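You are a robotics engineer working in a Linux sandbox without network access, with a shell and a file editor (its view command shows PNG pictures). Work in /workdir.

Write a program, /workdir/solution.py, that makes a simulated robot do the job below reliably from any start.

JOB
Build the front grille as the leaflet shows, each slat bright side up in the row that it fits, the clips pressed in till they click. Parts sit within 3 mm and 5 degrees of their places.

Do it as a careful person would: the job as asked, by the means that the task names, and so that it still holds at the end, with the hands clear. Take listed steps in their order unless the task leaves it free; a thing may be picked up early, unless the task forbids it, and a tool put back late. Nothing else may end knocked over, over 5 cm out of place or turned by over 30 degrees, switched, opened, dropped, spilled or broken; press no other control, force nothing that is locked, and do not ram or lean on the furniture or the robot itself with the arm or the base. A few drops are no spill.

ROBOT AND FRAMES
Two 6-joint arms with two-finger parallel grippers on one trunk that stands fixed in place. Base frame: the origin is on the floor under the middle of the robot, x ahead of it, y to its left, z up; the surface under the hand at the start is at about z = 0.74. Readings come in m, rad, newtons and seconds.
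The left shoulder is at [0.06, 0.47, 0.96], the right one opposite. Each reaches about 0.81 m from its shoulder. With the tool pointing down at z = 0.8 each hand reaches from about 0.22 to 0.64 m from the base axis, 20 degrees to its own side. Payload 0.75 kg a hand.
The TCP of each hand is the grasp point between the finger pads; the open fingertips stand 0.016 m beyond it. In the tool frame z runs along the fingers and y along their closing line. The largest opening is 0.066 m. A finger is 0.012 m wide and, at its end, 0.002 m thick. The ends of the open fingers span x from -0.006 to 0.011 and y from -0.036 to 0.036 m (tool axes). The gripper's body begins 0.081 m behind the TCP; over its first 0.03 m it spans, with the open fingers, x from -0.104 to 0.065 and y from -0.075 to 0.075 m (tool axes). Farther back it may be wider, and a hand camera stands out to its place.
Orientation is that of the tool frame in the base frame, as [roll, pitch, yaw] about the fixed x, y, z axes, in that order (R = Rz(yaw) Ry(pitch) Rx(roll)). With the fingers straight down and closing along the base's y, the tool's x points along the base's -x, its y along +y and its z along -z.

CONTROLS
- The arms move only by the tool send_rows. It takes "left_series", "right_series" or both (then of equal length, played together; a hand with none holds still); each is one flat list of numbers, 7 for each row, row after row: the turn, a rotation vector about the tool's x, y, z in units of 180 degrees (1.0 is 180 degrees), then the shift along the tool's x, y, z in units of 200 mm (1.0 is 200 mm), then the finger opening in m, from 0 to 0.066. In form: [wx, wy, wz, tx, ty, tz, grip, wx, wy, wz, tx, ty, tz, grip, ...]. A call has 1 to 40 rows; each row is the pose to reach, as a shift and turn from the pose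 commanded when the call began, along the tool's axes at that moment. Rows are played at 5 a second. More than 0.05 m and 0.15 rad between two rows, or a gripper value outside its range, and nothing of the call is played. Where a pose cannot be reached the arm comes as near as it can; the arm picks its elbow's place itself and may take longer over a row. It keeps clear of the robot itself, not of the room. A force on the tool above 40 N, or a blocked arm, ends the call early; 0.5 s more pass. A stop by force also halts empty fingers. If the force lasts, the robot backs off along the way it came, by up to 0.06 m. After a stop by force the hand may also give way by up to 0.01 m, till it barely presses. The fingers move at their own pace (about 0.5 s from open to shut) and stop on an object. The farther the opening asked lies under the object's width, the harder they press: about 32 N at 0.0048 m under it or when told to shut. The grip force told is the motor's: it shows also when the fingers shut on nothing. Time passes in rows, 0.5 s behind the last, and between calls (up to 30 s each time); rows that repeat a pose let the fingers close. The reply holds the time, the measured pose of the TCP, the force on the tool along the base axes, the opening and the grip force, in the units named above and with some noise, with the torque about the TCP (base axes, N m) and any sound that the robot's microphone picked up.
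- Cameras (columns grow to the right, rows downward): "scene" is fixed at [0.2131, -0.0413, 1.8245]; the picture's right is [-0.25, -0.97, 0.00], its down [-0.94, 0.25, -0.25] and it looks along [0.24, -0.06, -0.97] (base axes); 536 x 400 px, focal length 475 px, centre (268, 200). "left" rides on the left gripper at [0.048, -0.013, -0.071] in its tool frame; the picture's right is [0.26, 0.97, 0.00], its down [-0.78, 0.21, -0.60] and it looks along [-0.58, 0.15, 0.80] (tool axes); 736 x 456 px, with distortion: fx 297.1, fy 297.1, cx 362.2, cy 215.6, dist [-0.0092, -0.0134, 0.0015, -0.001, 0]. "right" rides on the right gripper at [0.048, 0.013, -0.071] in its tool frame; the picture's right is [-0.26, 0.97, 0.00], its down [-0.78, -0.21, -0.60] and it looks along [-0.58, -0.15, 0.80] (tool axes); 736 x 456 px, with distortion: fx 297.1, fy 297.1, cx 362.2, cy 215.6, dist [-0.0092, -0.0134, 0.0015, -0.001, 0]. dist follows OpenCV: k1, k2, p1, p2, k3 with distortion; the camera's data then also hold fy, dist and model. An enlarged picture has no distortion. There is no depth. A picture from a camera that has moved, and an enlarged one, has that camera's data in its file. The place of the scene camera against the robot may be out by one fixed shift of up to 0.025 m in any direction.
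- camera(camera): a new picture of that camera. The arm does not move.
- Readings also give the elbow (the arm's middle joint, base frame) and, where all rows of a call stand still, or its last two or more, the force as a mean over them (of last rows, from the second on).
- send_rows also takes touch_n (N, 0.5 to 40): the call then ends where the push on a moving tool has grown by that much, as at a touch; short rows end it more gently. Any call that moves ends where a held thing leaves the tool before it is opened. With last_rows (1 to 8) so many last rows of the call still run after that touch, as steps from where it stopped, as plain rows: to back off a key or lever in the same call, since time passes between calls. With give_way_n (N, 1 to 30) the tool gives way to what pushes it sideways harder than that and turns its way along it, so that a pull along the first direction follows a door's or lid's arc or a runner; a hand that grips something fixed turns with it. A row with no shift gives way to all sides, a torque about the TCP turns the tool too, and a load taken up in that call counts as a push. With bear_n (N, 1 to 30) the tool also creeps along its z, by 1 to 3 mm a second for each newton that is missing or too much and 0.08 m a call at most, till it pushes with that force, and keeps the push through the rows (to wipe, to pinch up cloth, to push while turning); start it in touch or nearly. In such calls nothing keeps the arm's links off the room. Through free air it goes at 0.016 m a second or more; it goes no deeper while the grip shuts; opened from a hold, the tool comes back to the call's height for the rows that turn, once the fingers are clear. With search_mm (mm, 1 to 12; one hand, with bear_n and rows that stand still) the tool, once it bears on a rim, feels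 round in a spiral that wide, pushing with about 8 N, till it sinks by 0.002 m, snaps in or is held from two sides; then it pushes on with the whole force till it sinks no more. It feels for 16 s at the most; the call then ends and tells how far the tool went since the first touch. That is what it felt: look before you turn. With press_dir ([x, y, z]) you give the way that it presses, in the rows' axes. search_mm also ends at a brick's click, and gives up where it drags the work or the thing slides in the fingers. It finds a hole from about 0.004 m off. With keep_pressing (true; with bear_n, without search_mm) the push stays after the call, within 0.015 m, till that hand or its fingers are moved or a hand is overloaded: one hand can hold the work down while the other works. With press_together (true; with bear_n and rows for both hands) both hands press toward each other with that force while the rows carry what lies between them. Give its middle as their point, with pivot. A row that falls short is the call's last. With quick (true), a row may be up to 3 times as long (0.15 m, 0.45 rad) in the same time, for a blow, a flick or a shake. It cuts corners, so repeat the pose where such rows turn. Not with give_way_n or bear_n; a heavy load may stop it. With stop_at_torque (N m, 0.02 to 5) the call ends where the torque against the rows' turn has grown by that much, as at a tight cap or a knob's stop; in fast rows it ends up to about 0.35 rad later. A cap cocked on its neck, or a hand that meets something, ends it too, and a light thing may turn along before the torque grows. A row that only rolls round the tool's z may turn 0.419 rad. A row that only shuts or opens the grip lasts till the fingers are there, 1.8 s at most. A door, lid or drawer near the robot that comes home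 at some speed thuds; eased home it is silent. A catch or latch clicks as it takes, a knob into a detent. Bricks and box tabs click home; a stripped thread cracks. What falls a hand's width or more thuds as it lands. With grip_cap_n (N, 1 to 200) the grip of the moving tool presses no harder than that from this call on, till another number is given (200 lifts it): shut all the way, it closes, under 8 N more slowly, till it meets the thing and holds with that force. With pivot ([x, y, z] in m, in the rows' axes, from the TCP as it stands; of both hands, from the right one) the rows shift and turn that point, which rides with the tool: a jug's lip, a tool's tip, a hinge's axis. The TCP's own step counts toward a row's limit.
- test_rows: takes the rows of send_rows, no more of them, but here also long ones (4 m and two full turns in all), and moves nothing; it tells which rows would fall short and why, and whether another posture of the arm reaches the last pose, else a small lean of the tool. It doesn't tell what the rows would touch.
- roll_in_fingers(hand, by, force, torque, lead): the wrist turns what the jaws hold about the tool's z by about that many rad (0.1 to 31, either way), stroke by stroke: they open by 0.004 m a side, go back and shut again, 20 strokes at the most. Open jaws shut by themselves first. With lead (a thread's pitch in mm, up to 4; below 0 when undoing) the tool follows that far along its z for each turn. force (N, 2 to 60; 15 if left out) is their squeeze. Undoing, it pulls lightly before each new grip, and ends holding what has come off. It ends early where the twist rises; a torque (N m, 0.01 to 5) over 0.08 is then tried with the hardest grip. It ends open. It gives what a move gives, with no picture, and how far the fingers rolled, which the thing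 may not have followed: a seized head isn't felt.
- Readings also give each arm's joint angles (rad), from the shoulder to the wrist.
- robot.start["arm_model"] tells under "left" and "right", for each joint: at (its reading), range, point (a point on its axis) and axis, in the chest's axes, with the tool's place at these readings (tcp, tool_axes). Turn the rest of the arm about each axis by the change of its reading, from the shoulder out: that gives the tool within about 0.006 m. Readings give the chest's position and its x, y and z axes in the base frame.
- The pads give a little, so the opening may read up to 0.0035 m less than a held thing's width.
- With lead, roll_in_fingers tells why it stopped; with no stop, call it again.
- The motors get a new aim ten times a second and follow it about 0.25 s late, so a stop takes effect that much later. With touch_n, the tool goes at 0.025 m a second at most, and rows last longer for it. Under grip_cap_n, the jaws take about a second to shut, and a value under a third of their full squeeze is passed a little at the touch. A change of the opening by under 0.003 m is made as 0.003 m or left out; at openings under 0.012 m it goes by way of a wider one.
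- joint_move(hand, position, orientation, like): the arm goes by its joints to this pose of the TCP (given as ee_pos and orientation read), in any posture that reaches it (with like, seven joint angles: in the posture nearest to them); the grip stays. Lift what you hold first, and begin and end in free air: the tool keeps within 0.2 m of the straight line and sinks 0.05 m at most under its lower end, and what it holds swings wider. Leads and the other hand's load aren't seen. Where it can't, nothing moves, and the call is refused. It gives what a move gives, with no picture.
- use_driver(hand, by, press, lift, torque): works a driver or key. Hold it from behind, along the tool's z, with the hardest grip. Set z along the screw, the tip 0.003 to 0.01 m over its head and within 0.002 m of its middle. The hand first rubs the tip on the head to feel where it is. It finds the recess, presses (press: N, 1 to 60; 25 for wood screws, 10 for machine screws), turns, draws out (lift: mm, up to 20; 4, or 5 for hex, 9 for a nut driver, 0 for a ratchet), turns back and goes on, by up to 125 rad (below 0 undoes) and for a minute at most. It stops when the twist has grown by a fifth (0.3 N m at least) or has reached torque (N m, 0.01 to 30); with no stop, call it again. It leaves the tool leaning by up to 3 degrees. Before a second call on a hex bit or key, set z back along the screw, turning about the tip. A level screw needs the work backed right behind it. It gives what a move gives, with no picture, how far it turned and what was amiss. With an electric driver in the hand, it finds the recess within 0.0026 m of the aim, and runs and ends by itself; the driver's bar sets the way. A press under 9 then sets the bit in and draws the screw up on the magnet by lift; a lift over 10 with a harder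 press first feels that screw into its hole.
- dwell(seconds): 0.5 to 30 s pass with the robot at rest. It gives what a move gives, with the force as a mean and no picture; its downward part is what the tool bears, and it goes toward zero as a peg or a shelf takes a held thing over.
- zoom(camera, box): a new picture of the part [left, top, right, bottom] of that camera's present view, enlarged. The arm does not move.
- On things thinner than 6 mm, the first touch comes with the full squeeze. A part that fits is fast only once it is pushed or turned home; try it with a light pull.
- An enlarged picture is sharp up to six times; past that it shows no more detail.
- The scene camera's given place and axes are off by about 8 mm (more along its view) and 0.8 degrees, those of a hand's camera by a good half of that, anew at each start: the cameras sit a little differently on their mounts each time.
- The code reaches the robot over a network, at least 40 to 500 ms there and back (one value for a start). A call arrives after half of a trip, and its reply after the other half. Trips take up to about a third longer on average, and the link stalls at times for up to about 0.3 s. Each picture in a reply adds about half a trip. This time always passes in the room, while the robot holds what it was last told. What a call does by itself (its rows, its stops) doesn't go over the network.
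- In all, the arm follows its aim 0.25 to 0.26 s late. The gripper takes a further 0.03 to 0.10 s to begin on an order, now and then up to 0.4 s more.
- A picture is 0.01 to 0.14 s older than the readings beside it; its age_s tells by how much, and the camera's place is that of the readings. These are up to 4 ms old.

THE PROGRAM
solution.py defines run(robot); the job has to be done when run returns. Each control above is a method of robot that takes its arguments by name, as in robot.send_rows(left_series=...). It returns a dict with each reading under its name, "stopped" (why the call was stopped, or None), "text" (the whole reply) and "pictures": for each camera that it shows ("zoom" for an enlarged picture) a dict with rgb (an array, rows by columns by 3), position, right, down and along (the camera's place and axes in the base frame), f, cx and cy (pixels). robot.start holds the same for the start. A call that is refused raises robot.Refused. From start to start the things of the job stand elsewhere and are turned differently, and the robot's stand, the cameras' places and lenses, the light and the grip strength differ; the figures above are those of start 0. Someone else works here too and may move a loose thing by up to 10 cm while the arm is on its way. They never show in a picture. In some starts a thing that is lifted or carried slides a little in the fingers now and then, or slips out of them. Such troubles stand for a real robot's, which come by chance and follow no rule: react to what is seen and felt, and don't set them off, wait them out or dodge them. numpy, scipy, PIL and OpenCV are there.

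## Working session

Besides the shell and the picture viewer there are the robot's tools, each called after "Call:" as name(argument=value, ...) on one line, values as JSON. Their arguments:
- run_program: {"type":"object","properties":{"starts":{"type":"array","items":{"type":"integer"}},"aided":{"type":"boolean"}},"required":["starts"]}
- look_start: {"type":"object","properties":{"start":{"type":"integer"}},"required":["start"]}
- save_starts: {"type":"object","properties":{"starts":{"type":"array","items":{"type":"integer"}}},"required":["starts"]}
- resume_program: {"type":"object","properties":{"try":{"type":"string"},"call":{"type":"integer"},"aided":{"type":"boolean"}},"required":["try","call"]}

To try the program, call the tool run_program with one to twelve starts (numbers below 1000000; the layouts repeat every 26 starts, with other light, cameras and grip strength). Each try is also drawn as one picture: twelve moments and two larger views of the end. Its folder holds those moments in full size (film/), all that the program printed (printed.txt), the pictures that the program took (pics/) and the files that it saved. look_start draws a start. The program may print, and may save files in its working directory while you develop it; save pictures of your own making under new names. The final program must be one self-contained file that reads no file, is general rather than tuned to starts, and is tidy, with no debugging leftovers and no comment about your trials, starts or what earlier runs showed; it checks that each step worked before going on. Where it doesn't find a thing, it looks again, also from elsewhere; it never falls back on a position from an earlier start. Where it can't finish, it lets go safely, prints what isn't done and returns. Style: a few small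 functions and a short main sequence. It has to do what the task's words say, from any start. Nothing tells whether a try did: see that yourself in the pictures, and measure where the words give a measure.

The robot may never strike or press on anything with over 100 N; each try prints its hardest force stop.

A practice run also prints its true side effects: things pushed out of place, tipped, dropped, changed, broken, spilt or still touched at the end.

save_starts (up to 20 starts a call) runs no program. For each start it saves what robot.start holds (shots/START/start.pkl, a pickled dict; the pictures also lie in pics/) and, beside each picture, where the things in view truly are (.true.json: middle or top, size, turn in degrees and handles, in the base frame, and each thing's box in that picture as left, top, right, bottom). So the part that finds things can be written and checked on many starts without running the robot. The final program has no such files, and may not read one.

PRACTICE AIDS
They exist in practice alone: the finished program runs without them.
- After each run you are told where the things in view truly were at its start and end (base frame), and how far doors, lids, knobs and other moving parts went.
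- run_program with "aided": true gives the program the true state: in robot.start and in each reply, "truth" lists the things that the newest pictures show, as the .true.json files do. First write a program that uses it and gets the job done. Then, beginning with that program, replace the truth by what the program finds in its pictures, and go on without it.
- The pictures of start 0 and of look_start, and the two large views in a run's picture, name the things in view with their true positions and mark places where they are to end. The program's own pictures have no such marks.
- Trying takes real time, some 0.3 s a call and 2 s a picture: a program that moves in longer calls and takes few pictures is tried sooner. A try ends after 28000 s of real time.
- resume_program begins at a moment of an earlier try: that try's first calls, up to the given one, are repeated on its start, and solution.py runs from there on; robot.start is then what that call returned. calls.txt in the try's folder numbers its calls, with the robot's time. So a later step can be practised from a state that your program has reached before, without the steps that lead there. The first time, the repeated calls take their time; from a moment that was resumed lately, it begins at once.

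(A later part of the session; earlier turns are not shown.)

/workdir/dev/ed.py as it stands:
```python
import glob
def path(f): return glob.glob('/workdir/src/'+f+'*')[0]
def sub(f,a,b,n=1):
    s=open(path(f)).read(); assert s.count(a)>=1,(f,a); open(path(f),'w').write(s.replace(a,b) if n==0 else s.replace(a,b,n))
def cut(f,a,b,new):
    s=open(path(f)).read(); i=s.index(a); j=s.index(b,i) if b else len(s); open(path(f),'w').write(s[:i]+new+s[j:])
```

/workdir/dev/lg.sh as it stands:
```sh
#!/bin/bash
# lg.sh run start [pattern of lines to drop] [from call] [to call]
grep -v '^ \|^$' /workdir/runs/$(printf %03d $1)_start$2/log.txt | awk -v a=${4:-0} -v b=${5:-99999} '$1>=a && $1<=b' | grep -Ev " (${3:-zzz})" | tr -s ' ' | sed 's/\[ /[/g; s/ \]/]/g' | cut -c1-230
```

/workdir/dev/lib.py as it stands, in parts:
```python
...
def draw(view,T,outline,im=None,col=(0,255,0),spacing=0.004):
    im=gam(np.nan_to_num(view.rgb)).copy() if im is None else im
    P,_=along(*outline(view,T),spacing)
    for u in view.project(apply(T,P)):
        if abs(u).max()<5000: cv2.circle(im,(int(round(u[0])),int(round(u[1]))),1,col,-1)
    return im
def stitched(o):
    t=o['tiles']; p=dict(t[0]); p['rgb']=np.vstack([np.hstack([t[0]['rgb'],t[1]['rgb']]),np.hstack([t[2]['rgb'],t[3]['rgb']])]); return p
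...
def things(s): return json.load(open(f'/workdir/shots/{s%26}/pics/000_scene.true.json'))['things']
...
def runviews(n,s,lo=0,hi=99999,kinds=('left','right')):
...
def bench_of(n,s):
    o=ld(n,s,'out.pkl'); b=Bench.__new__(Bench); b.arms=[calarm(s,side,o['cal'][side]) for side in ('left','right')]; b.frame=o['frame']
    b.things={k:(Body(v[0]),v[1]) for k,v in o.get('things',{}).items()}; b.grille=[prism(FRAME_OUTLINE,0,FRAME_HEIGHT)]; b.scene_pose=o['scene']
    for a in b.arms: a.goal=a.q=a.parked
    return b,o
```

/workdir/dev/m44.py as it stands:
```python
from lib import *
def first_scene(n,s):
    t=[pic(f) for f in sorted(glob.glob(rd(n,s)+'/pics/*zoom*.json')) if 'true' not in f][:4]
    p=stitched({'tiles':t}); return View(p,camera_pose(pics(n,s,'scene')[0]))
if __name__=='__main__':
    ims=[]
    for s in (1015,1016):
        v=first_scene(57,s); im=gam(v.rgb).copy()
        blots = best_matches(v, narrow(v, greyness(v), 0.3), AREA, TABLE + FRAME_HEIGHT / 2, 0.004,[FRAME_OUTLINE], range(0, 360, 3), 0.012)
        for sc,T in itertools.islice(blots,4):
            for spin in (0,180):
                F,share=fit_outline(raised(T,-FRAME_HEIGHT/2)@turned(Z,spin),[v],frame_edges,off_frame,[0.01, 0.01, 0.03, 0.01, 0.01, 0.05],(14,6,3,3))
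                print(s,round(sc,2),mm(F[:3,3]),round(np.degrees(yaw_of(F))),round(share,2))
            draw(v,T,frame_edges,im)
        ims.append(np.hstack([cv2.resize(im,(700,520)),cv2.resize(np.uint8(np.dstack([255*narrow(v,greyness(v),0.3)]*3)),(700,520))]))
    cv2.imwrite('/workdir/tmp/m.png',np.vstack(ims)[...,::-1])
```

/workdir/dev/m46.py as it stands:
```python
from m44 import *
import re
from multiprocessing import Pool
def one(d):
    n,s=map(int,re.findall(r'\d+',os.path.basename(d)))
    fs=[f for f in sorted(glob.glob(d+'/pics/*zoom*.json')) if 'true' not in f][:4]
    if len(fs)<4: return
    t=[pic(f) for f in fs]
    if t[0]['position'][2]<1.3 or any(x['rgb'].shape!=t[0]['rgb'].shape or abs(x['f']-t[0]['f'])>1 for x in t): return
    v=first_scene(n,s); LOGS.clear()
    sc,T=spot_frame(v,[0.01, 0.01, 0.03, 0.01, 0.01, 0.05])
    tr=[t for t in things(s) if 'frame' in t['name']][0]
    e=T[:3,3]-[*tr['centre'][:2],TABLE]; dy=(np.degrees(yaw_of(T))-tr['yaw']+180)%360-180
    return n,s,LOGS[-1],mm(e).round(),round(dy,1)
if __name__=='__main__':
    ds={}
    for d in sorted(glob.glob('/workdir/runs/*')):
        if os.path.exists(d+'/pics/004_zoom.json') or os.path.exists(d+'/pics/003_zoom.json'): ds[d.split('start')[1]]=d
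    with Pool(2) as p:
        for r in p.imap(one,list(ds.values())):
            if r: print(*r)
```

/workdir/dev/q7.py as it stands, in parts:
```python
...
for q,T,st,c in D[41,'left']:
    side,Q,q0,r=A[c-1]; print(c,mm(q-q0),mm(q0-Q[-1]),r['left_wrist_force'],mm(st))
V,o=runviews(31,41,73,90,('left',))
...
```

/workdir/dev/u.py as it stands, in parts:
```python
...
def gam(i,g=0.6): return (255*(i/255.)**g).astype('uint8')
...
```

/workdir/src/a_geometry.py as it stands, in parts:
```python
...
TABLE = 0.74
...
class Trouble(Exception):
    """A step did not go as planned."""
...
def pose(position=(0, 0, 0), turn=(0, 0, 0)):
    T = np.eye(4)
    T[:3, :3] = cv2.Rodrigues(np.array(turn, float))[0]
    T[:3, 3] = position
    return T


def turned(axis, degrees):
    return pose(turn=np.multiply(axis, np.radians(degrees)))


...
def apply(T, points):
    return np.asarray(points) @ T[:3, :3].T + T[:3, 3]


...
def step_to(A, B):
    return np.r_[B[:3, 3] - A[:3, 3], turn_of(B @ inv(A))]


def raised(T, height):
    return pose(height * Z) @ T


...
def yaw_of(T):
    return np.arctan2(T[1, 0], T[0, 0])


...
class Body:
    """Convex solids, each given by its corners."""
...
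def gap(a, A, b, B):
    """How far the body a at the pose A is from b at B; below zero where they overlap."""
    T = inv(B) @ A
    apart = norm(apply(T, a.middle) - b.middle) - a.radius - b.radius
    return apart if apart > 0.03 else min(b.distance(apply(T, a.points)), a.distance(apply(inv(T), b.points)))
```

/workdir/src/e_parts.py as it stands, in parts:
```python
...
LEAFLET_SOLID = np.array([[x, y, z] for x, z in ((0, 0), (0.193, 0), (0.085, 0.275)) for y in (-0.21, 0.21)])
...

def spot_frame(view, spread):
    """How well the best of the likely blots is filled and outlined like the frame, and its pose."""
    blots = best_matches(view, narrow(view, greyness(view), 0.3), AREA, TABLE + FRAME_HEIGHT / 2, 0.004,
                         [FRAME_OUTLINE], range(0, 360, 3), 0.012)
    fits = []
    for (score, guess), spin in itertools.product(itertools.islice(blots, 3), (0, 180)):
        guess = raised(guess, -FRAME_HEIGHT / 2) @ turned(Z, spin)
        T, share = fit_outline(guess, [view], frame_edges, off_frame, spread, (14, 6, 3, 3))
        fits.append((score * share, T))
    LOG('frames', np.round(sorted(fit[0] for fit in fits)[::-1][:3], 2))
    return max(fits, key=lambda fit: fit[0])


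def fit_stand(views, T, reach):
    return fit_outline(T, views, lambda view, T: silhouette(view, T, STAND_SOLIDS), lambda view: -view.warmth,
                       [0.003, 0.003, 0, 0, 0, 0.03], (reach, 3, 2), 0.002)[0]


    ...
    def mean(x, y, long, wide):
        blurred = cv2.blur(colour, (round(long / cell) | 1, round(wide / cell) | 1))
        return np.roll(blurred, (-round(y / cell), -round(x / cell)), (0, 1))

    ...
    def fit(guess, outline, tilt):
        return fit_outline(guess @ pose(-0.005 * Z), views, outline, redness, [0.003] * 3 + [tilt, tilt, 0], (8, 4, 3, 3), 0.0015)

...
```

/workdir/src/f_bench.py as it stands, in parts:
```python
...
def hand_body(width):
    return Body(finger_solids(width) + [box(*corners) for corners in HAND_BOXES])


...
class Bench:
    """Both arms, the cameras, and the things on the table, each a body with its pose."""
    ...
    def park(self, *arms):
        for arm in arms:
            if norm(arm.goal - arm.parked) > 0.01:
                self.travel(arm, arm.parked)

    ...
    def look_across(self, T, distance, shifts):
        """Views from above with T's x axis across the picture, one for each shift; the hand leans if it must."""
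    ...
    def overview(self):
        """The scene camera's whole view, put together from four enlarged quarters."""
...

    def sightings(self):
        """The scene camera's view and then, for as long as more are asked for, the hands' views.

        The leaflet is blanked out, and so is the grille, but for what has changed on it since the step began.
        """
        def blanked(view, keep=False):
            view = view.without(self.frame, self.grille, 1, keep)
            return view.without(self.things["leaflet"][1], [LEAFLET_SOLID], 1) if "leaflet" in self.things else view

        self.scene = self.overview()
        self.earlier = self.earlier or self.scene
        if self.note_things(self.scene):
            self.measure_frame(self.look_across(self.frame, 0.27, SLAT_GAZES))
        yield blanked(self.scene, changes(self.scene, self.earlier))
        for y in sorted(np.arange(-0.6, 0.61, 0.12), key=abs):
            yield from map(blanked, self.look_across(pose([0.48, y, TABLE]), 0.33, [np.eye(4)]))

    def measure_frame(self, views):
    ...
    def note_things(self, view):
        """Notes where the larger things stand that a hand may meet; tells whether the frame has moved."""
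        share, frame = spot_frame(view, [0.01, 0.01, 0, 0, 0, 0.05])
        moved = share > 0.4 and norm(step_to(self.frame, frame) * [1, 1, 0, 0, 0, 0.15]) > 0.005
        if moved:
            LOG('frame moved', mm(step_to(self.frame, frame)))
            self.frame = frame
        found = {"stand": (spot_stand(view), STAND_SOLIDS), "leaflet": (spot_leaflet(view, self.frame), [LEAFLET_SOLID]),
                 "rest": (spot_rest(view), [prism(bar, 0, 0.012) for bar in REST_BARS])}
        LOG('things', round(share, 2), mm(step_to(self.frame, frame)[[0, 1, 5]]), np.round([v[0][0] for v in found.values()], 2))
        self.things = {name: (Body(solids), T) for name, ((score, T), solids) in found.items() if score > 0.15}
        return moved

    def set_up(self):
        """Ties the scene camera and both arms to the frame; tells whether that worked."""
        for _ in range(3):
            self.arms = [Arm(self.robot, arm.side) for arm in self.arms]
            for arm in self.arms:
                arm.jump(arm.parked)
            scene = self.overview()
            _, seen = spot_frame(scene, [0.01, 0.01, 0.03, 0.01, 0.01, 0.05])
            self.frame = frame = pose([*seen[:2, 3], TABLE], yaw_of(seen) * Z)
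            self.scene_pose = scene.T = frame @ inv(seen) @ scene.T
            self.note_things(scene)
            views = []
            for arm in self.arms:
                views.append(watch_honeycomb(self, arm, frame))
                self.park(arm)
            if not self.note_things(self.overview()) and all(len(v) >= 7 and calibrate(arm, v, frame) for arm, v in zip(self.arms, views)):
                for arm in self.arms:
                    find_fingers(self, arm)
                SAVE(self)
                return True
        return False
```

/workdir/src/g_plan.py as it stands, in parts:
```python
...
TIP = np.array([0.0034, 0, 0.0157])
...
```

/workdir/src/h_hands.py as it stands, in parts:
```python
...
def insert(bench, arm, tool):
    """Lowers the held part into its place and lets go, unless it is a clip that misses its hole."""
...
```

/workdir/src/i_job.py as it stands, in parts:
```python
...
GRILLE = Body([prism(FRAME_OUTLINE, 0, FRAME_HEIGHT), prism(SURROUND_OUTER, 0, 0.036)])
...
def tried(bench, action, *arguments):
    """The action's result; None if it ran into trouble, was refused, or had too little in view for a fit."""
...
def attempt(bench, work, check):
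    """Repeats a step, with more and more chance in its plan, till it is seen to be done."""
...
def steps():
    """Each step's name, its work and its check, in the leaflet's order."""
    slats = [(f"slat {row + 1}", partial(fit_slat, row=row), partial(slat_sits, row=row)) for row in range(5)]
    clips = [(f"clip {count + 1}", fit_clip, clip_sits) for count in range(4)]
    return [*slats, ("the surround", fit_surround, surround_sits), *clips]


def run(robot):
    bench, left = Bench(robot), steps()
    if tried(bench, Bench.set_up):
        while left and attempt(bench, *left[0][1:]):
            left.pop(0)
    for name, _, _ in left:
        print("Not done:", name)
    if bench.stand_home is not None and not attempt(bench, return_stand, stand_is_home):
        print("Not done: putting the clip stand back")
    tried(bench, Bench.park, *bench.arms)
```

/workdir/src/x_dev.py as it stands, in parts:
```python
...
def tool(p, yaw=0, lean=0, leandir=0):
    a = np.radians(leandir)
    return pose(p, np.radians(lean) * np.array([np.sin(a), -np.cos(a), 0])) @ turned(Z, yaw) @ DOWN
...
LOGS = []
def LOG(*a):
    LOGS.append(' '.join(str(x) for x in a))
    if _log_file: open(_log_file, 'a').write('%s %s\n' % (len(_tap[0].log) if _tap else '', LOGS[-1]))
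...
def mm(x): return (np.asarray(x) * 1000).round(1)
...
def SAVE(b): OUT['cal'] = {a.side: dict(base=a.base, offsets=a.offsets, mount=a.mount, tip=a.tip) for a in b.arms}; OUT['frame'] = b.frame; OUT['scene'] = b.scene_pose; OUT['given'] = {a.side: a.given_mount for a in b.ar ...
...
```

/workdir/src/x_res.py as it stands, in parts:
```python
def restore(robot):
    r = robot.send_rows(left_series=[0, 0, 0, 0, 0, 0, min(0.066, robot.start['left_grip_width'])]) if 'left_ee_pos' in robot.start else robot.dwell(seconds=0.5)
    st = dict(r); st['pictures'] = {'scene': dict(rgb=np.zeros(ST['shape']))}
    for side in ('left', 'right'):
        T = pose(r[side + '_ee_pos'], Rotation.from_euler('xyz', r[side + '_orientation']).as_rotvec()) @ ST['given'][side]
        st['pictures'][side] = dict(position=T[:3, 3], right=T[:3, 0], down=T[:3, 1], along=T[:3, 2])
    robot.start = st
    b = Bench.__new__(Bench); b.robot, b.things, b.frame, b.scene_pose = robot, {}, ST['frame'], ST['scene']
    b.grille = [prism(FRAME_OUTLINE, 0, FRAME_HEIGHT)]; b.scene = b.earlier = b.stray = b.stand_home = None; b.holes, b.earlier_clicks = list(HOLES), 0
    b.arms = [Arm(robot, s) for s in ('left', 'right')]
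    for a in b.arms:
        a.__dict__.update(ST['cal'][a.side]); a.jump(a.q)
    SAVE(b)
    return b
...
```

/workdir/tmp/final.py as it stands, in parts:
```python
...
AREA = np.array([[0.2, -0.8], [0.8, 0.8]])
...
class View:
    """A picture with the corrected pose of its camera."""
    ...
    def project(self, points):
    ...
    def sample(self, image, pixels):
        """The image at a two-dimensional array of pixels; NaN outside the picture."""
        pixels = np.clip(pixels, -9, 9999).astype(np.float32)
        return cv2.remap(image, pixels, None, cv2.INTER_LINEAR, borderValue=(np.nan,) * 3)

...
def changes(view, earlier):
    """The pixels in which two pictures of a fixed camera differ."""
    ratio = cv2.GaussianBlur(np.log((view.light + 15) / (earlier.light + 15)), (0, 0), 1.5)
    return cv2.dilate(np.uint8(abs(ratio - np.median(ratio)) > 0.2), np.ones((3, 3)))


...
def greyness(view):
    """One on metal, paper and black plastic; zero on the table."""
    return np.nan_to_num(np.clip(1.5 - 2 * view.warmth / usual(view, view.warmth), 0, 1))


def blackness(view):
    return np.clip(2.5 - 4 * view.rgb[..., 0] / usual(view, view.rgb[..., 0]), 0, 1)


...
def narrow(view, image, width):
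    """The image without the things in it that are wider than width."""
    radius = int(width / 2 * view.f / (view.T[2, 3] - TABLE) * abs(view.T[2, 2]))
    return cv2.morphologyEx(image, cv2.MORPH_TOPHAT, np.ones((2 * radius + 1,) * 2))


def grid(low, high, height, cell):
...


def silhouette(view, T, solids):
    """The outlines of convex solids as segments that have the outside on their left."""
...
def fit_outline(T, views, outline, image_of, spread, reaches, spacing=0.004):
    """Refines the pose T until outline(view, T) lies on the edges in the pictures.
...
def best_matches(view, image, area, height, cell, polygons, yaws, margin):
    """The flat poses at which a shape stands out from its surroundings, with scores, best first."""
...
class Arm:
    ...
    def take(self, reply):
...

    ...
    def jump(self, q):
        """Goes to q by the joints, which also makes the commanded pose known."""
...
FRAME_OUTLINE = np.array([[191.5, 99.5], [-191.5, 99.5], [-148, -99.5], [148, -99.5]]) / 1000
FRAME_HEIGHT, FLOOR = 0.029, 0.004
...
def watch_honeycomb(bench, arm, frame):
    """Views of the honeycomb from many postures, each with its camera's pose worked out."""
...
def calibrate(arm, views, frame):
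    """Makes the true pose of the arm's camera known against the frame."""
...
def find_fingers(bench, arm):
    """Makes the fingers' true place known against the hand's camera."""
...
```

View /workdir/tmp/m.png

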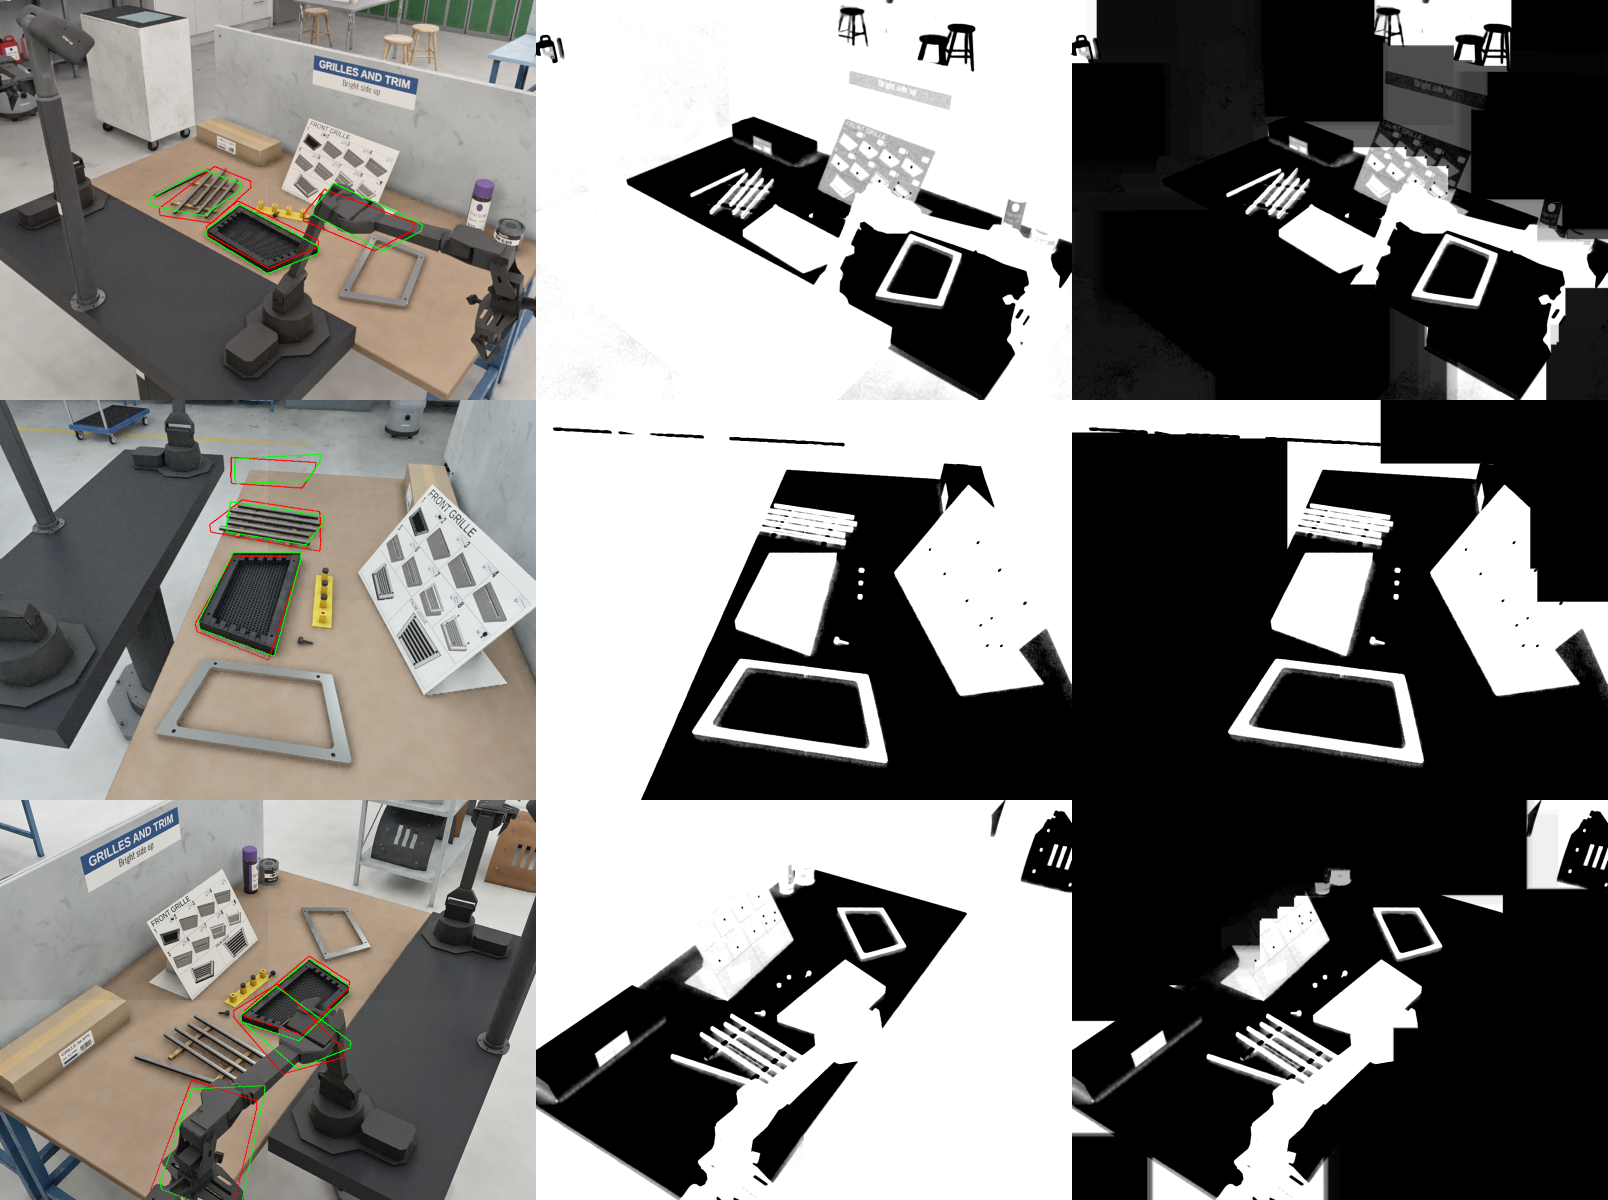

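```bash
cd /workdir && python3 - <<'E'
import sys; sys.path.insert(0,'dev')
from ed import *
cut('e_','def spot_frame','def fit_stand','''def spot_frame(view, area, spread):
    """The pose of the dark blot that is most like the frame, and the share of its outline that is borne out."""
    blots = best_matches(view, narrow(view, greyness(view), 0.3), area, TABLE + FRAME_HEIGHT / 2, 0.004,
                         [FRAME_OUTLINE], range(0, 360, 3), 0.012)
    inside, fits = grid([-0.12, -0.05], [0.12, 0.05], FLOOR, 0.004), []
    for (score, guess), spin in itertools.product(itertools.islice(blots, 4), (0, 180)):
        guess = raised(guess, -FRAME_HEIGHT / 2) @ turned(Z, spin)
        T, share = fit_outline(guess, [view], frame_edges, off_frame, spread, (14, 6, 3, 3))
        dark = np.nan_to_num(view.sample(blackness(view), view.project(apply(T, inside)))).mean()
        fits.append((score * dark * share ** 2, T, share))
    LOG('frames', np.round(max(fits, key=lambda fit: fit[0])[0], 2), np.round(max([0] + [f[0] for f in fits if norm((f[1] - max(fits, key=lambda fit: fit[0])[1])[:2, 3]) > 0.07]), 2), np.round(max(fits, key=lambda fit: fit[0])[2], 2))
    return max(fits, key=lambda fit: fit[0])[1:]


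''')
sub('dummy' if 0 else 'f_',"""        share, frame = spot_frame(view, [0.01, 0.01, 0, 0, 0, 0.05])
        moved = share > 0.4 and""","""        frame, share = spot_frame(view, self.frame[:2, 3] + [[-0.33], [0.33]], [0.01, 0.01, 0, 0, 0, 0.05])
        moved = share > 0.6 and""")
sub('f_',"_, seen = spot_frame(scene, ","seen, _ = spot_frame(scene, AREA, ")
E
cd dev; sed -i 's/sc,T=spot_frame(v,\[/T,sc=spot_frame(v,AREA,[/' m46.py; OMP_NUM_THREADS=1 python3 m46.py | awk '{printf "%s | ", $0; if(NR%2==0) print ""}' | tr -s ' '
```

```text
29 0 frames 0.79 0.02 1.0 [18. 15. 5.] -0.5 | 19 3 frames 0.57 0.04 1.0 [ 17. -21. 11.] 0.2 | 
17 22 frames 0.75 0.01 1.0 [ 5. 0. 10.] -0.2 | 29 13 frames 0.7 0.02 1.0 [-5. 17. 11.] 0.0 | 
17 19 frames 0.82 0.05 1.0 [-10. -5. 1.] -0.1 | 18 5 frames 0.73 0.08 1.0 [-3. 20. 16.] -0.1 | 
20 9 frames 0.76 0.04 1.0 [ 8. -18. 17.] 0.1 | 29 1 frames 0.75 0.02 1.0 [-23. -6. 6.] -0.3 | 
20 2 frames 0.79 0.31 1.0 [12. -3. 7.] -1.1 | 25 17 frames 0.62 0.01 1.0 [-12. -12. 20.] -0.5 | 
29 18 frames 0.7 0.02 1.0 [24. 10. 13.] -0.4 | 29 10 frames 0.76 0.01 1.0 [-4. 4. 9.] -0.0 | 
29 14 frames 0.78 0.0 1.0 [ 6. -4. 10.] 0.0 | 35 26 frames 0.72 0.05 1.0 [ -2. -29. 19.] -0.4 | 
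36 27 frames 0.69 0.01 1.0 [ 7. 2. 16.] 0.4 | 36 30 frames 0.62 0.01 1.0 [ 19. -12. 24.] 0.4 | 
36 32 frames 0.79 0.06 0.98 [-13. 25. -9.] 0.2 | 34 34 frames 0.65 0.02 1.0 [-7. -8. 16.] 0.3 | 
35 36 frames 0.79 0.03 1.0 [14. -5. 3.] -0.0 | 37 37 frames 0.68 0.07 1.0 [ 7. -8. 19.] 0.5 | 
36 38 frames 0.73 0.01 1.0 [11. 9. 9.] 0.0 | 37 39 frames 0.7 0.03 1.0 [-15. -18. 2.] 0.4 | 
31 40 frames 0.79 0.0 1.0 [10. -8. 8.] 0.7 | 45 41 frames 0.8 0.0 1.0 [ -5. -13. 1.] -1.6 | 
36 42 frames 0.76 0.37 1.0 [-14. -1. 3.] -0.0 | 36 44 frames 0.67 0.02 1.0 [-12. 26. 24.] -0.3 | 
36 46 frames 0.72 0.02 1.0 [-23. -8. 15.] 0.5 | 37 51 frames 0.72 0.05 0.98 [20. 6. 11.] -0.8 | 
37 29 frames 0.78 0.0 1.0 [-27. 6. -1.] -0.6 | 37 43 frames 0.76 0.0 1.0 [-9. 4. 12.] 0.8 | 
37 48 frames 0.82 0.01 1.0 [22. 12. -2.] 0.0 | 45 49 frames 0.36 0.03 0.87 [ -5. -21. -6.] -0.9 | 
47 124 frames 0.62 0.05 0.99 [ 5. -4. 10.] 0.1 | 47 129 frames 0.51 0.14 0.96 [23. 2. 11.] -0.2 | 
44 107 frames 0.57 0.02 1.0 [-10. -4. -2.] -0.7 | 42 109 frames 0.53 0.03 1.0 [-14. -18. 37.] -0.8 | 
42 111 frames 0.57 0.01 1.0 [ -8. -11. 7.] -0.8 | 42 112 frames 0.55 0.02 1.0 [-1. 18. 13.] 0.8 | 
44 135 frames 0.28 0.15 0.72 [-2. 4. 15.] -0.3 | 45 140 frames 0.59 0.04 1.0 [ 3. 10. 24.] -0.7 | 
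44 145 frames 0.32 0.16 0.77 [ -3. -28. 18.] -1.1 | 42 151 frames 0.66 0.04 1.0 [-2. 15. 21.] 0.3 | 
42 154 frames 0.63 0.04 0.99 [-4. -2. 12.] -0.7 | 45 110 frames 0.42 0.07 0.84 [-12. -23. 24.] 0.2 | 
47 116 frames 0.76 0.03 1.0 [13. 4. 14.] 0.4 | 47 118 frames 0.79 0.0 1.0 [-3. 7. 10.] 0.5 | 
47 120 frames 0.72 0.0 1.0 [-8. -2. 4.] 0.1 | 47 122 frames 0.82 0.01 1.0 [ 37. -10. -2.] -0.4 | 
57 1014 frames 0.66 0.07 1.0 [25. 6. 23.] -0.1 | 57 1015 frames 0.71 0.01 1.0 [ -6. -27. 11.] -0.5 | 
57 1016 frames 0.61 0.01 1.0 [-0. 12. 28.] -0.4 | 57 1017 frames 0.62 0.0 1.0 [ 17. -15. 26.] -0.1 | 
57 1018 frames 0.71 0.02 1.0 [21. -8. 12.] 0.6 | 57 1019 frames 0.84 0.04 1.0 [5. 8. 2.] -0.0 | 
57 1020 frames 0.66 0.02 0.98 [ 20. -17. 17.] 0.3 | 57 1021 frames 0.73 0.01 1.0 [20. -4. 14.] -0.8 | 
57 1022 frames 0.72 0.05 1.0 [ -3. -11. -2.] 0.5 | 
```

```bash
cd /workdir && python3 - <<'E'
import sys; sys.path.insert(0,'dev')
from ed import *
cut('e_',"    LOG('frames'","    return max(fits","")
sub('f_',"""        moved = share > 0.6 and norm(step_to(self.frame, frame) * [1, 1, 0, 0, 0, 0.15]) > 0.005
""","""        moved = share > 0.6 and 0.005 < norm(step_to(self.frame, frame) * [1, 1, 0, 0, 0, 0.15]) < 0.2
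""")
sub('f_',"""        yield blanked(self.scene, changes(self.scene, self.earlier))
        for y in sorted(np.arange(-0.6, 0.61, 0.12), key=abs):
            yield from map(blanked, self.look_across(pose([0.48, y, TABLE]), 0.33, [np.eye(4)]))
""","""        yield blanked(self.scene, changes(self.scene, self.earlier))
        yield from map(blanked, self.hand_views())
""")
sub('f_',"""    def sightings(self):""","""    def hand_views(self):
        \"\"\"The hands' views of the table, one after the other, from its middle outward.\"\"\"
        for y in sorted(np.arange(-0.6, 0.61, 0.12), key=abs):
            yield from self.look_across(pose([0.48, y, TABLE]), 0.33, [np.eye(4)])

    def sightings(self):""")
cut('f_',"    def set_up(self):",None,'''    def find_frame(self):
        """Finds the frame, with the hands if need be, and corrects the pose of the camera that saw it."""
        scene = self.overview()
        for view in itertools.chain([scene], self.hand_views()):
            seen, share = spot_frame(view, AREA, [0.01, 0.01, 0.03, 0.01, 0.01, 0.05])
            LOG('find frame', round(share, 2), mm(seen[:3, 3]))
            if share > 0.55:
                self.frame = pose([*seen[:2, 3], TABLE], yaw_of(seen) * Z)
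                view.T = self.frame @ inv(seen) @ view.T
                self.scene_pose = scene.T
                return self.note_things(scene)
        raise Trouble("the frame is nowhere to be seen")

    def set_up(self):
        """Ties the scene camera and both arms to the frame; tells whether that worked."""
        for arm in self.arms:
            arm.jump(arm.parked)
        self.find_frame()
        views = []
        for arm in self.arms:
            views.append(watch_honeycomb(self, arm, self.frame))
            self.park(arm)
        if self.note_things(self.overview()) or min(map(len, views)) < 7:
            return False
        if not all(calibrate(arm, seen, self.frame) for arm, seen in zip(self.arms, views)):
            return False
        for arm in self.arms:
            find_fingers(self, arm)
        SAVE(self)
        return True
''')
sub('i_',"""    bench, left = Bench(robot), steps()
    if tried(bench, Bench.set_up):
        while left and attempt(bench, *left[0][1:]):
            left.pop(0)
""","""    left = steps()
    for _ in range(3):
        bench = Bench(robot)
        if tried(bench, Bench.set_up):
            while left and attempt(bench, *left[0][1:]):
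                left.pop(0)
            break
""")
E
dev/lg.sh 57 1017 'settle|miss|things|frame|around|grip|stand |head|surround|SEATED' 900 | head -70
```

```text
900 ===== clip 4 0
924 clip 1.0 0.67 [649.5 11.9 8.9] [-0.97 0.11 0.23]
924 clip 0.63 0.2 [661.6 12.6 2.5] [0.93 0.12 -0.35]
924 hardness [21.3]
933 hardness [21.3]
942 hardness [21.3]
952 hardness [21.3]
961 hardness [21.3]
961 shifts -2.0 None [0.0]
961 plan 59.5 l [3.2 0. 2.6] 53 c55.2 0.024; l [3.2 0. 2.6] 53 c4.3 0.026;
971 TROUBLE the fingers did not get hold of the part 
983 ===== clip 4 1
1006 clip 1.0 0.68 [650.7 9.5 9.1] [-0.97 0.06 0.22]
1006 clip 0.62 0.18 [665.4 12.5 1.1] [0.9 0.23 0.38]
1006 hardness [20.6]
1015 hardness [20.6]
1024 hardness [20.6]
1034 hardness [20.6]
1043 hardness [20.6]
1043 shifts -2.0 None [0.0]
1043 plan 58.9 l [3.2 0. 2.6] 53 c54.6 0.024; l [3.2 0. 2.6] 53 c4.3 0.026;
1053 TROUBLE the fingers did not get hold of the part 
1065 ===== clip 4 2
1088 clip 1.0 0.65 [653.5 7.5 8.9] [-0.97 -0.07 0.22]
1088 clip 0.67 0.15 [670.4 11.5 4.9] [0. 0.1 -1.]
1088 hardness [29.3]
1097 hardness [29.3]
1107 hardness [29.3]
1116 hardness [29.3]
1126 hardness [29.3]
1126 shifts -2.0 None [0.0]
1126 plan 90.4 l [-0. -2. 5.] 90 c82.4 0.032; r [0. 0. -0.5] 0 c0.0 None; r [0. 0. -0.5] 0 c0.0 0.026;
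1138 closed left 0.0 9.8 [0.8 -2.3 -0.5 1.8 0.1 1.1]
1140 TROUBLE the fingers did not get hold of the part 
1152 ===== clip 4 3
1174 clip 0.98 0.73 [665. -11.7 9.] [-0.75 -0.61 0.24]
1174 clip 0.62 0.21 [679. -6.2 2.7] [0.89 0.43 0.14]
1174 hardness [40.0]
1185 hardness [40.0]
1195 hardness [40.0]
1205 hardness [40.0]
1215 hardness [40.0]
1215 shifts -2.0 None [0.0]
1215 TROUBLE the part lies where no hand can take it 
1226 ===== clip 4 4
1248 clip 0.98 0.72 [664.8 -11.8 9.2] [-0.75 -0.62 0.23]
1248 clip 0.62 0.2 [678.8 -6. 2.5] [0.9 0.39 0.21]
1248 hardness [40.0]
1257 hardness [40.0]
1267 hardness [40.0]
1277 hardness [40.0]
1287 hardness [40.0]
1287 shifts -2.0 None [0.0]
1287 TROUBLE the part lies where no hand can take it 
1299 ===== clip 4 5
1321 clip 0.98 0.72 [665.1 -11.8 8.8] [-0.75 -0.61 0.24]
1321 clip 0.62 0.17 [674.6 -3.7 11.1] [0.6 0.54 0.6]
1321 hardness [40.0]
1332 hardness [40.0]
1341 hardness [40.0]
1351 hardness [40.0]
1360 hardness [40.0]
1360 shifts -2.0 None [0.0]
1360 TROUBLE the part lies where no hand can take it 
1371 ===== clip 4 6
1393 clip 0.98 0.64 [664.7 -11.8 9.2] [-0.76 -0.62 0.22]
1393 clip 0.62 0.21 [678.9 -6.2 2.9] [0.89 0.42 0.15]
1393 hardness [40.0]
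1404 hardness [40.0]
1414 hardness [40.0]
```

```bash
cd /workdir && dev/lg.sh 57 1018 'settle|things|frame|around|stand |head|surround|SEATED' 766 | head -40
```

```text
766 ===== clip 4 0
788 clip 0.98 0.73 [648.4 26.8 7.8] [0.77 0.6 0.22]
788 clip 0.7 0.23 [636. 20.8 4.4] [-0.92 -0.25 -0.29]
788 hardness [9.6]
788 shifts -2.0 None [0.0]
788 plan 32.0 l [-0. -2. 5.] 90 c24.0 0.022; r [0. 0. -0.5] 0 c0.0 None; r [0. 0. -0.5] 0 c0.0 0.026;
799 miss [1.4 0.7 0.9] 1.1
800 grip 5 10.1 4.5 1888.2
801 grip 200 9.3 30.9 1889.5
801 closed left 9.3 9.8 [1.8 -0.6 -0. 0.6 6.4 2.9]
802 STOP send_rows stopped in row 6 (left hand): the held thing left the tool; the commanded pose is now the measured one
802 TROUBLE the part slipped out of the fingers 
815 ===== clip 4 1
837 clip 0.98 0.7 [696.9 -16.9 8.5] [0.89 -0.39 0.24]
837 clip 0.68 0.22 [686.2 -7.1 0.4] [-0.88 0.46 0.1]
837 hardness [40.0]
837 shifts -2.0 None [0.0]
837 TROUBLE the part lies where no hand can take it 
848 ===== clip 4 2
870 clip 0.99 0.7 [696.8 -16.9 8.4] [0.89 -0.4 0.24]
870 clip 0.68 0.21 [686.4 -6.6 3.] [-0.86 0.47 0.2]
870 hardness [40.0]
870 shifts -2.0 None [0.0]
870 TROUBLE the part lies where no hand can take it 
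881 ===== clip 4 3
903 clip 0.98 0.71 [696.9 -17. 8.2] [0.89 -0.4 0.24]
903 clip 0.68 0.21 [686.4 -6.6 2.8] [-0.86 0.48 0.19]
903 hardness [40.0]
903 shifts -2.0 None [0.0]
903 TROUBLE the part lies where no hand can take it 
914 ===== clip 4 4
936 clip 0.99 0.7 [696.6 -17. 8.7] [0.89 -0.4 0.24]
936 clip 0.69 0.21 [686.3 -6.8 2.6] [-0.86 0.48 0.18]
936 hardness [40.0]
936 shifts -2.0 None [0.0]
936 TROUBLE the part lies where no hand can take it 
947 ===== clip 4 5
969 clip 0.98 0.7 [696.7 -16.9 8.5] [0.89 -0.4 0.23]
969 clip 0.69 0.23 [682.7 -9. 11.] [-0.2 -0.17 -0.96]
969 hardness [40.0]
```

```bash
cd /workdir && dev/lg.sh 57 1017 'things|frame|around|stand |head|surround|SEATED|hardness|clip 0' 961 1140 | head -40; cd dev; cat > m47.py <<'E'
from lib import *
b,o=bench_of(57,1017)
for i,(name,kw,r) in enumerate(o['log']):
    if 961<=i+1<=973 and 'left_ee_pos' in r:
        a=b.arms[0]; a.take(r); T=a.tool()
        print(i+1,name,len(kw.get('left_series',[]))//7,mm(apply(T,TIP)),T[:3,2].round(2),a.q.round(3),np.round(r['left_wrist_force'],0),r['stopped'], r['text'][-150:].replace('\n',' ') if 'short' in r['text'] else '')
print(b.arms[0].offsets, b.arms[1].offsets)
for s in range(26):
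    print(s,[(np.round(np.array(t['centre'][:2])*1000).astype(int).tolist(),int(t['centre'][2]*1000)) for t in things(s) if 'clip' in t['name'] and 'stand' not in t['name'] and t['centre'][2]<0.76])
print(json.dumps(b.arms[0].robot.start['arm_model']['left'],default=lambda x:np.round(x,3).tolist())[:1200])
E
python3 m47.py
```

```text
961 shifts -2.0 None [0.0]
961 plan 59.5 l [3.2 0. 2.6] 53 c55.2 0.024; l [3.2 0. 2.6] 53 c4.3 0.026;
969 settle [1.1 -0.6 2.4 -2.8 -7.9 2.8]
970 miss [-2.2 6.9 -21.3] 14.6
971 TROUBLE the fingers did not get hold of the part 
983 ===== clip 4 1
1006 clip 1.0 0.68 [650.7 9.5 9.1] [-0.97 0.06 0.22]
1043 shifts -2.0 None [0.0]
1043 plan 58.9 l [3.2 0. 2.6] 53 c54.6 0.024; l [3.2 0. 2.6] 53 c4.3 0.026;
1051 settle [-1.4 1. -0.5 6.1 -2.4 -4.4]
1052 miss [-2.3 7. -20.] 13.5
1053 TROUBLE the fingers did not get hold of the part 
1065 ===== clip 4 2
1088 clip 1.0 0.65 [653.5 7.5 8.9] [-0.97 -0.07 0.22]
1126 shifts -2.0 None [0.0]
1126 plan 90.4 l [-0. -2. 5.] 90 c82.4 0.032; r [0. 0. -0.5] 0 c0.0 None; r [0. 0. -0.5] 0 c0.0 0.026;
1135 settle [-0.2 0.8 -0.6 1.5 1. -1.3]
1136 miss [1.3 0.2 0.8] 1.3
1137 grip 5 0.0 1.0 2334.9
1138 grip 200 0.0 1.6 2335.9
1138 closed left 0.0 9.8 [0.8 -2.3 -0.5 1.8 0.1 1.1]
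1140 TROUBLE the fingers did not get hold of the part 
962 send_rows 31 [626.8  39.9 822.9] [ 0.39 -0.62 -0.69] [-0.538  0.895  1.129 -0.809  0.48   2.978] [-9.  5.  3.] None 
963 send_rows 2 [626.9  39.8 823.1] [ 0.39 -0.62 -0.69] [-0.538  0.895  1.128 -0.808  0.481  2.976] [-8.  5.  3.] None 
965 send_rows 2 [627.4  39.3 823.6] [ 0.39 -0.62 -0.68] [-0.538  0.896  1.129 -0.818  0.476  2.986] [-6.  4.  3.] None 
966 send_rows 11 [644.6   8.1 774.3] [ 0.39 -0.62 -0.69] [-0.569  1.122  0.844 -0.707  0.505  2.856] [-12.   8.   3.] None 
967 send_rows 8 [648.8   7.9 778. ] [ 0.39 -0.62 -0.68] [-0.565  1.129  0.819 -0.702  0.516  2.846] [-1.  0.  1.] None 
968 send_rows 8 [645.1  10.7 774.9] [ 0.39 -0.61 -0.69] [-0.567  1.115  0.854 -0.7    0.503  2.842] [-4.  2.  2.] None 
969 send_rows 8 [645.   10.6 772.8] [ 0.38 -0.61 -0.69] [-0.565  1.124  0.841 -0.7    0.515  2.841] [-11.   7.   3.] None 
970 send_rows 7 [648.7   2.9 769.1] [ 0.4  -0.63 -0.66] [-0.572  1.151  0.821 -0.756  0.474  2.893] [-10.   7.  14.] None 
971 send_rows 10 [643.7   7.8 820.7] [ 0.39 -0.62 -0.69] [-0.571  1.031  0.864 -0.631  0.56   2.767] [11. -6. -4.] None 
972 send_rows 2 [643.7   7.8 820.9] [ 0.39 -0.62 -0.69] [-0.571  1.031  0.864 -0.63   0.56   2.766] [10. -7. -5.] None 
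973 send_rows 0 [643.7   7.9 821. ] [ 0.39 -0.62 -0.69] [-0.571  1.03   0.864 -0.631  0.56   2.767] [10. -6. -4.] None 
[-0.0112 -0.0075  0.0034  0.0285  0.0008 -0.0304] [ 0.012   0.0025  0.0113 -0.0427  0.0002  0.0298]
0 [([567, 20], 747), ([570, -195], 752), ([646, -171], 747)]
1 [([569, -68], 752), ([637, -249], 747)]
2 [([575, 108], 747)]
3 [([640, 28], 747)]
4 [([622, 29], 747), ([583, -112], 752), ([591, -262], 747)]
5 [([579, -262], 747)]
6 [([604, 2], 749), ([585, -238], 747), ([623, -264], 747)]
7 [([618, 60], 747)]
8 [([576, 12], 747), ([636, -114], 752), ([637, -136], 752), ([625, -210], 752)]
9 [([541, 100], 747)]
10 [([599, 155], 747), ([603, 54], 752)]
11 [([569, -54], 747), ([631, -259], 752)]
12 [([600, 49], 747), ([577, -47], 752)]
13 [([604, 241], 747), ([618, 57], 752), ([609, -30], 747)]
14 [([592, 118], 747), ([583, -41], 752), ([638, -118], 752)]
15 [([587, 217], 747), ([558, -35], 749)]
16 [([609, -32], 747), ([633, -188], 752)]
17 [([644, 76], 747), ([612, -236], 749)]
18 [([572, 75], 752), ([585, 4], 752)]
19 [([579, 95], 752)]
20 [([602, 44], 747), ([646, -113], 752), ([616, -201], 752)]
21 [([643, -81], 747), ([565, -100], 752), ([656, -180], 747)]
22 [([565, 85], 747)]
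23 [([521, 115], 747), ([576, -13], 749), ([630, -120], 749), ([621, -192], 747)]
24 [([550, 38], 752), ([566, -16], 752), ([580, -139], 747)]
25 [([543, 104], 747), ([584, 35], 752), ([599, -195], 747)]
{"at": [1.08315, 0.48712, 0.0, 0.86254, 0.00052, 1.81479, 1.07669], "range": [[-3.05433, 3.05433], [-1.81514, 1.22173], [0.0, 0.0], [0.03491, 3.10669], [-3.05433, 3.05433], [-1.8326, 2.19911], [-3.05433, 3.05433]], "point": [[0.06, 0.47, -0.0481], [0.06, 0.47, 0.0], [0.06, 0.47, 0.0], [0.1505, 0.2995, 0.2372], [0.2419, 0.1271, 0.2811], [0.2876, 0.0409, 0.303], [0.2864, 0.043, 0.1983]], "axis": [[0.0, 0.0, -1.0], [0.8834, 0.4686, 0.0], [0.0, 0.0, 0.0], [0.8834, 0.4686, 0.0], [-0.4572, 0.8619, -0.2193], [0.8835, 0.4685, -0.0005], [0.0112, -0.0201, 0.9997]], "slides": [false, false, false, false, false, false, false], "tcp": [0.2855, 0.0449, 0.1033], "tool_axes": [[-0.9999, 0.0056, 0.0105], [0.0058, 0.9998, 0.02], [-0.0104, 0.0201, -0.9997]]}
```

View /workdir/runs/057_start1018/film.png

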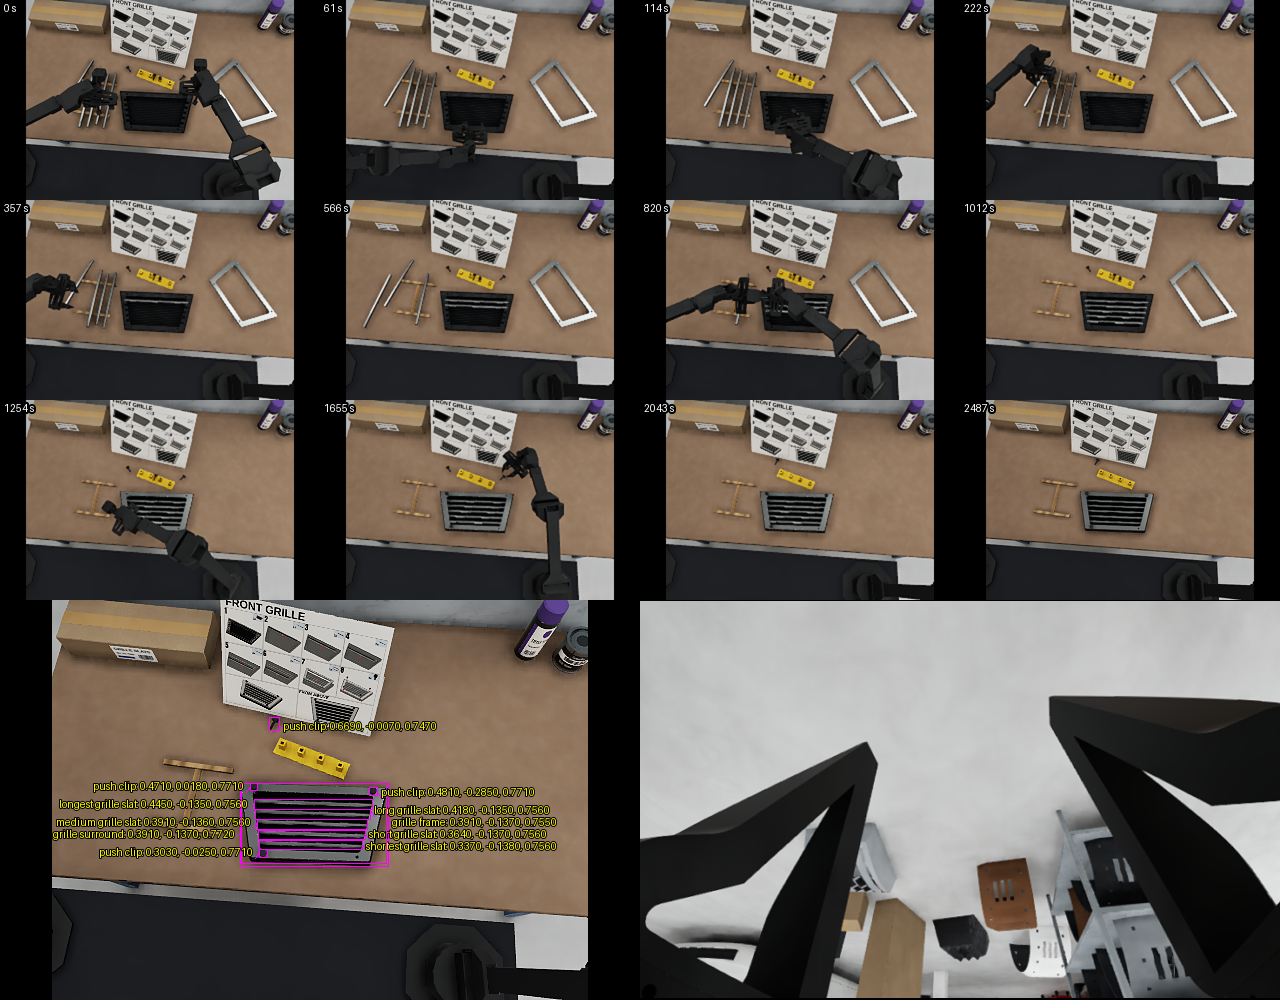

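```bash
cd /workdir/dev; cat > m48.py <<'E'
from lib import *
b,o=bench_of(57,1017)
vs,_=runviews(57,1017,900,966,('scene','left','right'))
print([(v.call,v.side) for v in vs])
t=[v.pic for v in vs if v.side=='scene'][:4]
sc=View(stitched({'tiles':t}),o['scene']); b.scene=sc
b.note_things(sc); print(LOGS[-1]); 
for k,(B,T) in b.things.items(): print(k,mm(T[:3,3]),np.degrees(yaw_of(T)))
a=b.arms[0]; a.take(o['log'][969][2]); T=a.tool(); print(mm(T[:3,3]),T[:3,:3])
for i,s in enumerate(hand_body(0.024).solids):
    P=apply(T,s); print(i,mm(P[P[:,2].argmin()]),[ (k,mm(gap(Body([s]),T,*th))) for k,th in [*b.things.items(),('grille',(GRILLE,b.frame))]])
im=gam(sc.rgb).copy()
draw(sc,T,lambda v,T:silhouette(v,T,hand_body(0.024).solids),im)
draw(sc,b.things['leaflet'][1],lambda v,T:silhouette(v,T,[LEAFLET_SOLID]),im,(255,0,0))
c=sc.project(T[:3,3]).astype(int); r=150
v=[v for v in vs if v.call==964][0]
cv2.imwrite('/workdir/tmp/m.png',np.hstack([cv2.resize(im[max(0,c[1]-r):c[1]+r,max(0,c[0]-r):c[0]+r],(456,456)),gam(v.rgb)])[...,::-1])
E
python3 m48.py
```

```text
[(904, 'right'), (907, 'right'), (909, 'scene'), (910, 'scene'), (911, 'scene'), (912, 'scene'), (916, 'left'), (919, 'left'), (924, 'right'), (927, 'right'), (930, 'right'), (933, 'right'), (936, 'right'), (939, 'right'), (942, 'right'), (946, 'left'), (949, 'left'), (952, 'left'), (955, 'left'), (958, 'left'), (961, 'left'), (964, 'left')]
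things 0.83 [ 3.4  1.9 -7.9] [0.9  0.76 0.8 ]
stand [ 639.5 -206.2  740. ] 101.19701696894863
leaflet [748.7 -90.4 740. ] -10.0
rest [508. 210. 740.] 0.0
[639.2  11.6 778.6] [[ 0.9126  0.0613  0.4042]
 [ 0.3265 -0.7043 -0.6304]
 [ 0.246   0.7073 -0.6627]]
0 [644.9  -7.2 776.3] [('stand', np.float64(80.1)), ('leaflet', np.float64(90.9)), ('rest', np.float64(104.5)), ('grille', np.float64(32.1))]
1 [643.3  11.3 757.8] [('stand', np.float64(103.7)), ('leaflet', np.float64(90.9)), ('rest', np.float64(78.3)), ('grille', np.float64(23.8))]
2 [626.2   6.  791.1] [('stand', np.float64(88.0)), ('leaflet', np.float64(112.4)), ('rest', np.float64(88.8)), ('grille', np.float64(32.1))]
3 [623.9  32.3 764.7] [('stand', np.float64(116.3)), ('leaflet', np.float64(112.4)), ('rest', np.float64(53.0)), ('grille', np.float64(15.6))]
4 [611.4  16.2 802.6] [('stand', np.float64(94.1)), ('leaflet', np.float64(112.1)), ('rest', np.float64(57.6)), ('grille', np.float64(32.1))]
5 [608.5  50.  768.6] [('stand', np.float64(123.4)), ('leaflet', np.float64(112.1)), ('rest', np.float64(37.2)), ('grille', np.float64(9.9))]
6 [588.  102.8 766.3] [('stand', np.float64(96.7)), ('leaflet', np.float64(118.7)), ('rest', np.float64(14.3)), ('grille', np.float64(22.1))]
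7 [565.3  75.2 805.9] [('stand', np.float64(154.2)), ('leaflet', np.float64(117.5)), ('rest', np.float64(53.9)), ('grille', np.float64(29.9))]
8 [626.6  78.7 809.7] [('stand', np.float64(150.2)), ('leaflet', np.float64(92.9)), ('rest', np.float64(44.9)), ('grille', np.float64(31.0))]
9 [492.7  50.1 791.5] [('stand', np.float64(139.6)), ('leaflet', np.float64(42.3)), ('rest', np.float64(51.6)), ('grille', np.float64(12.0))]
```

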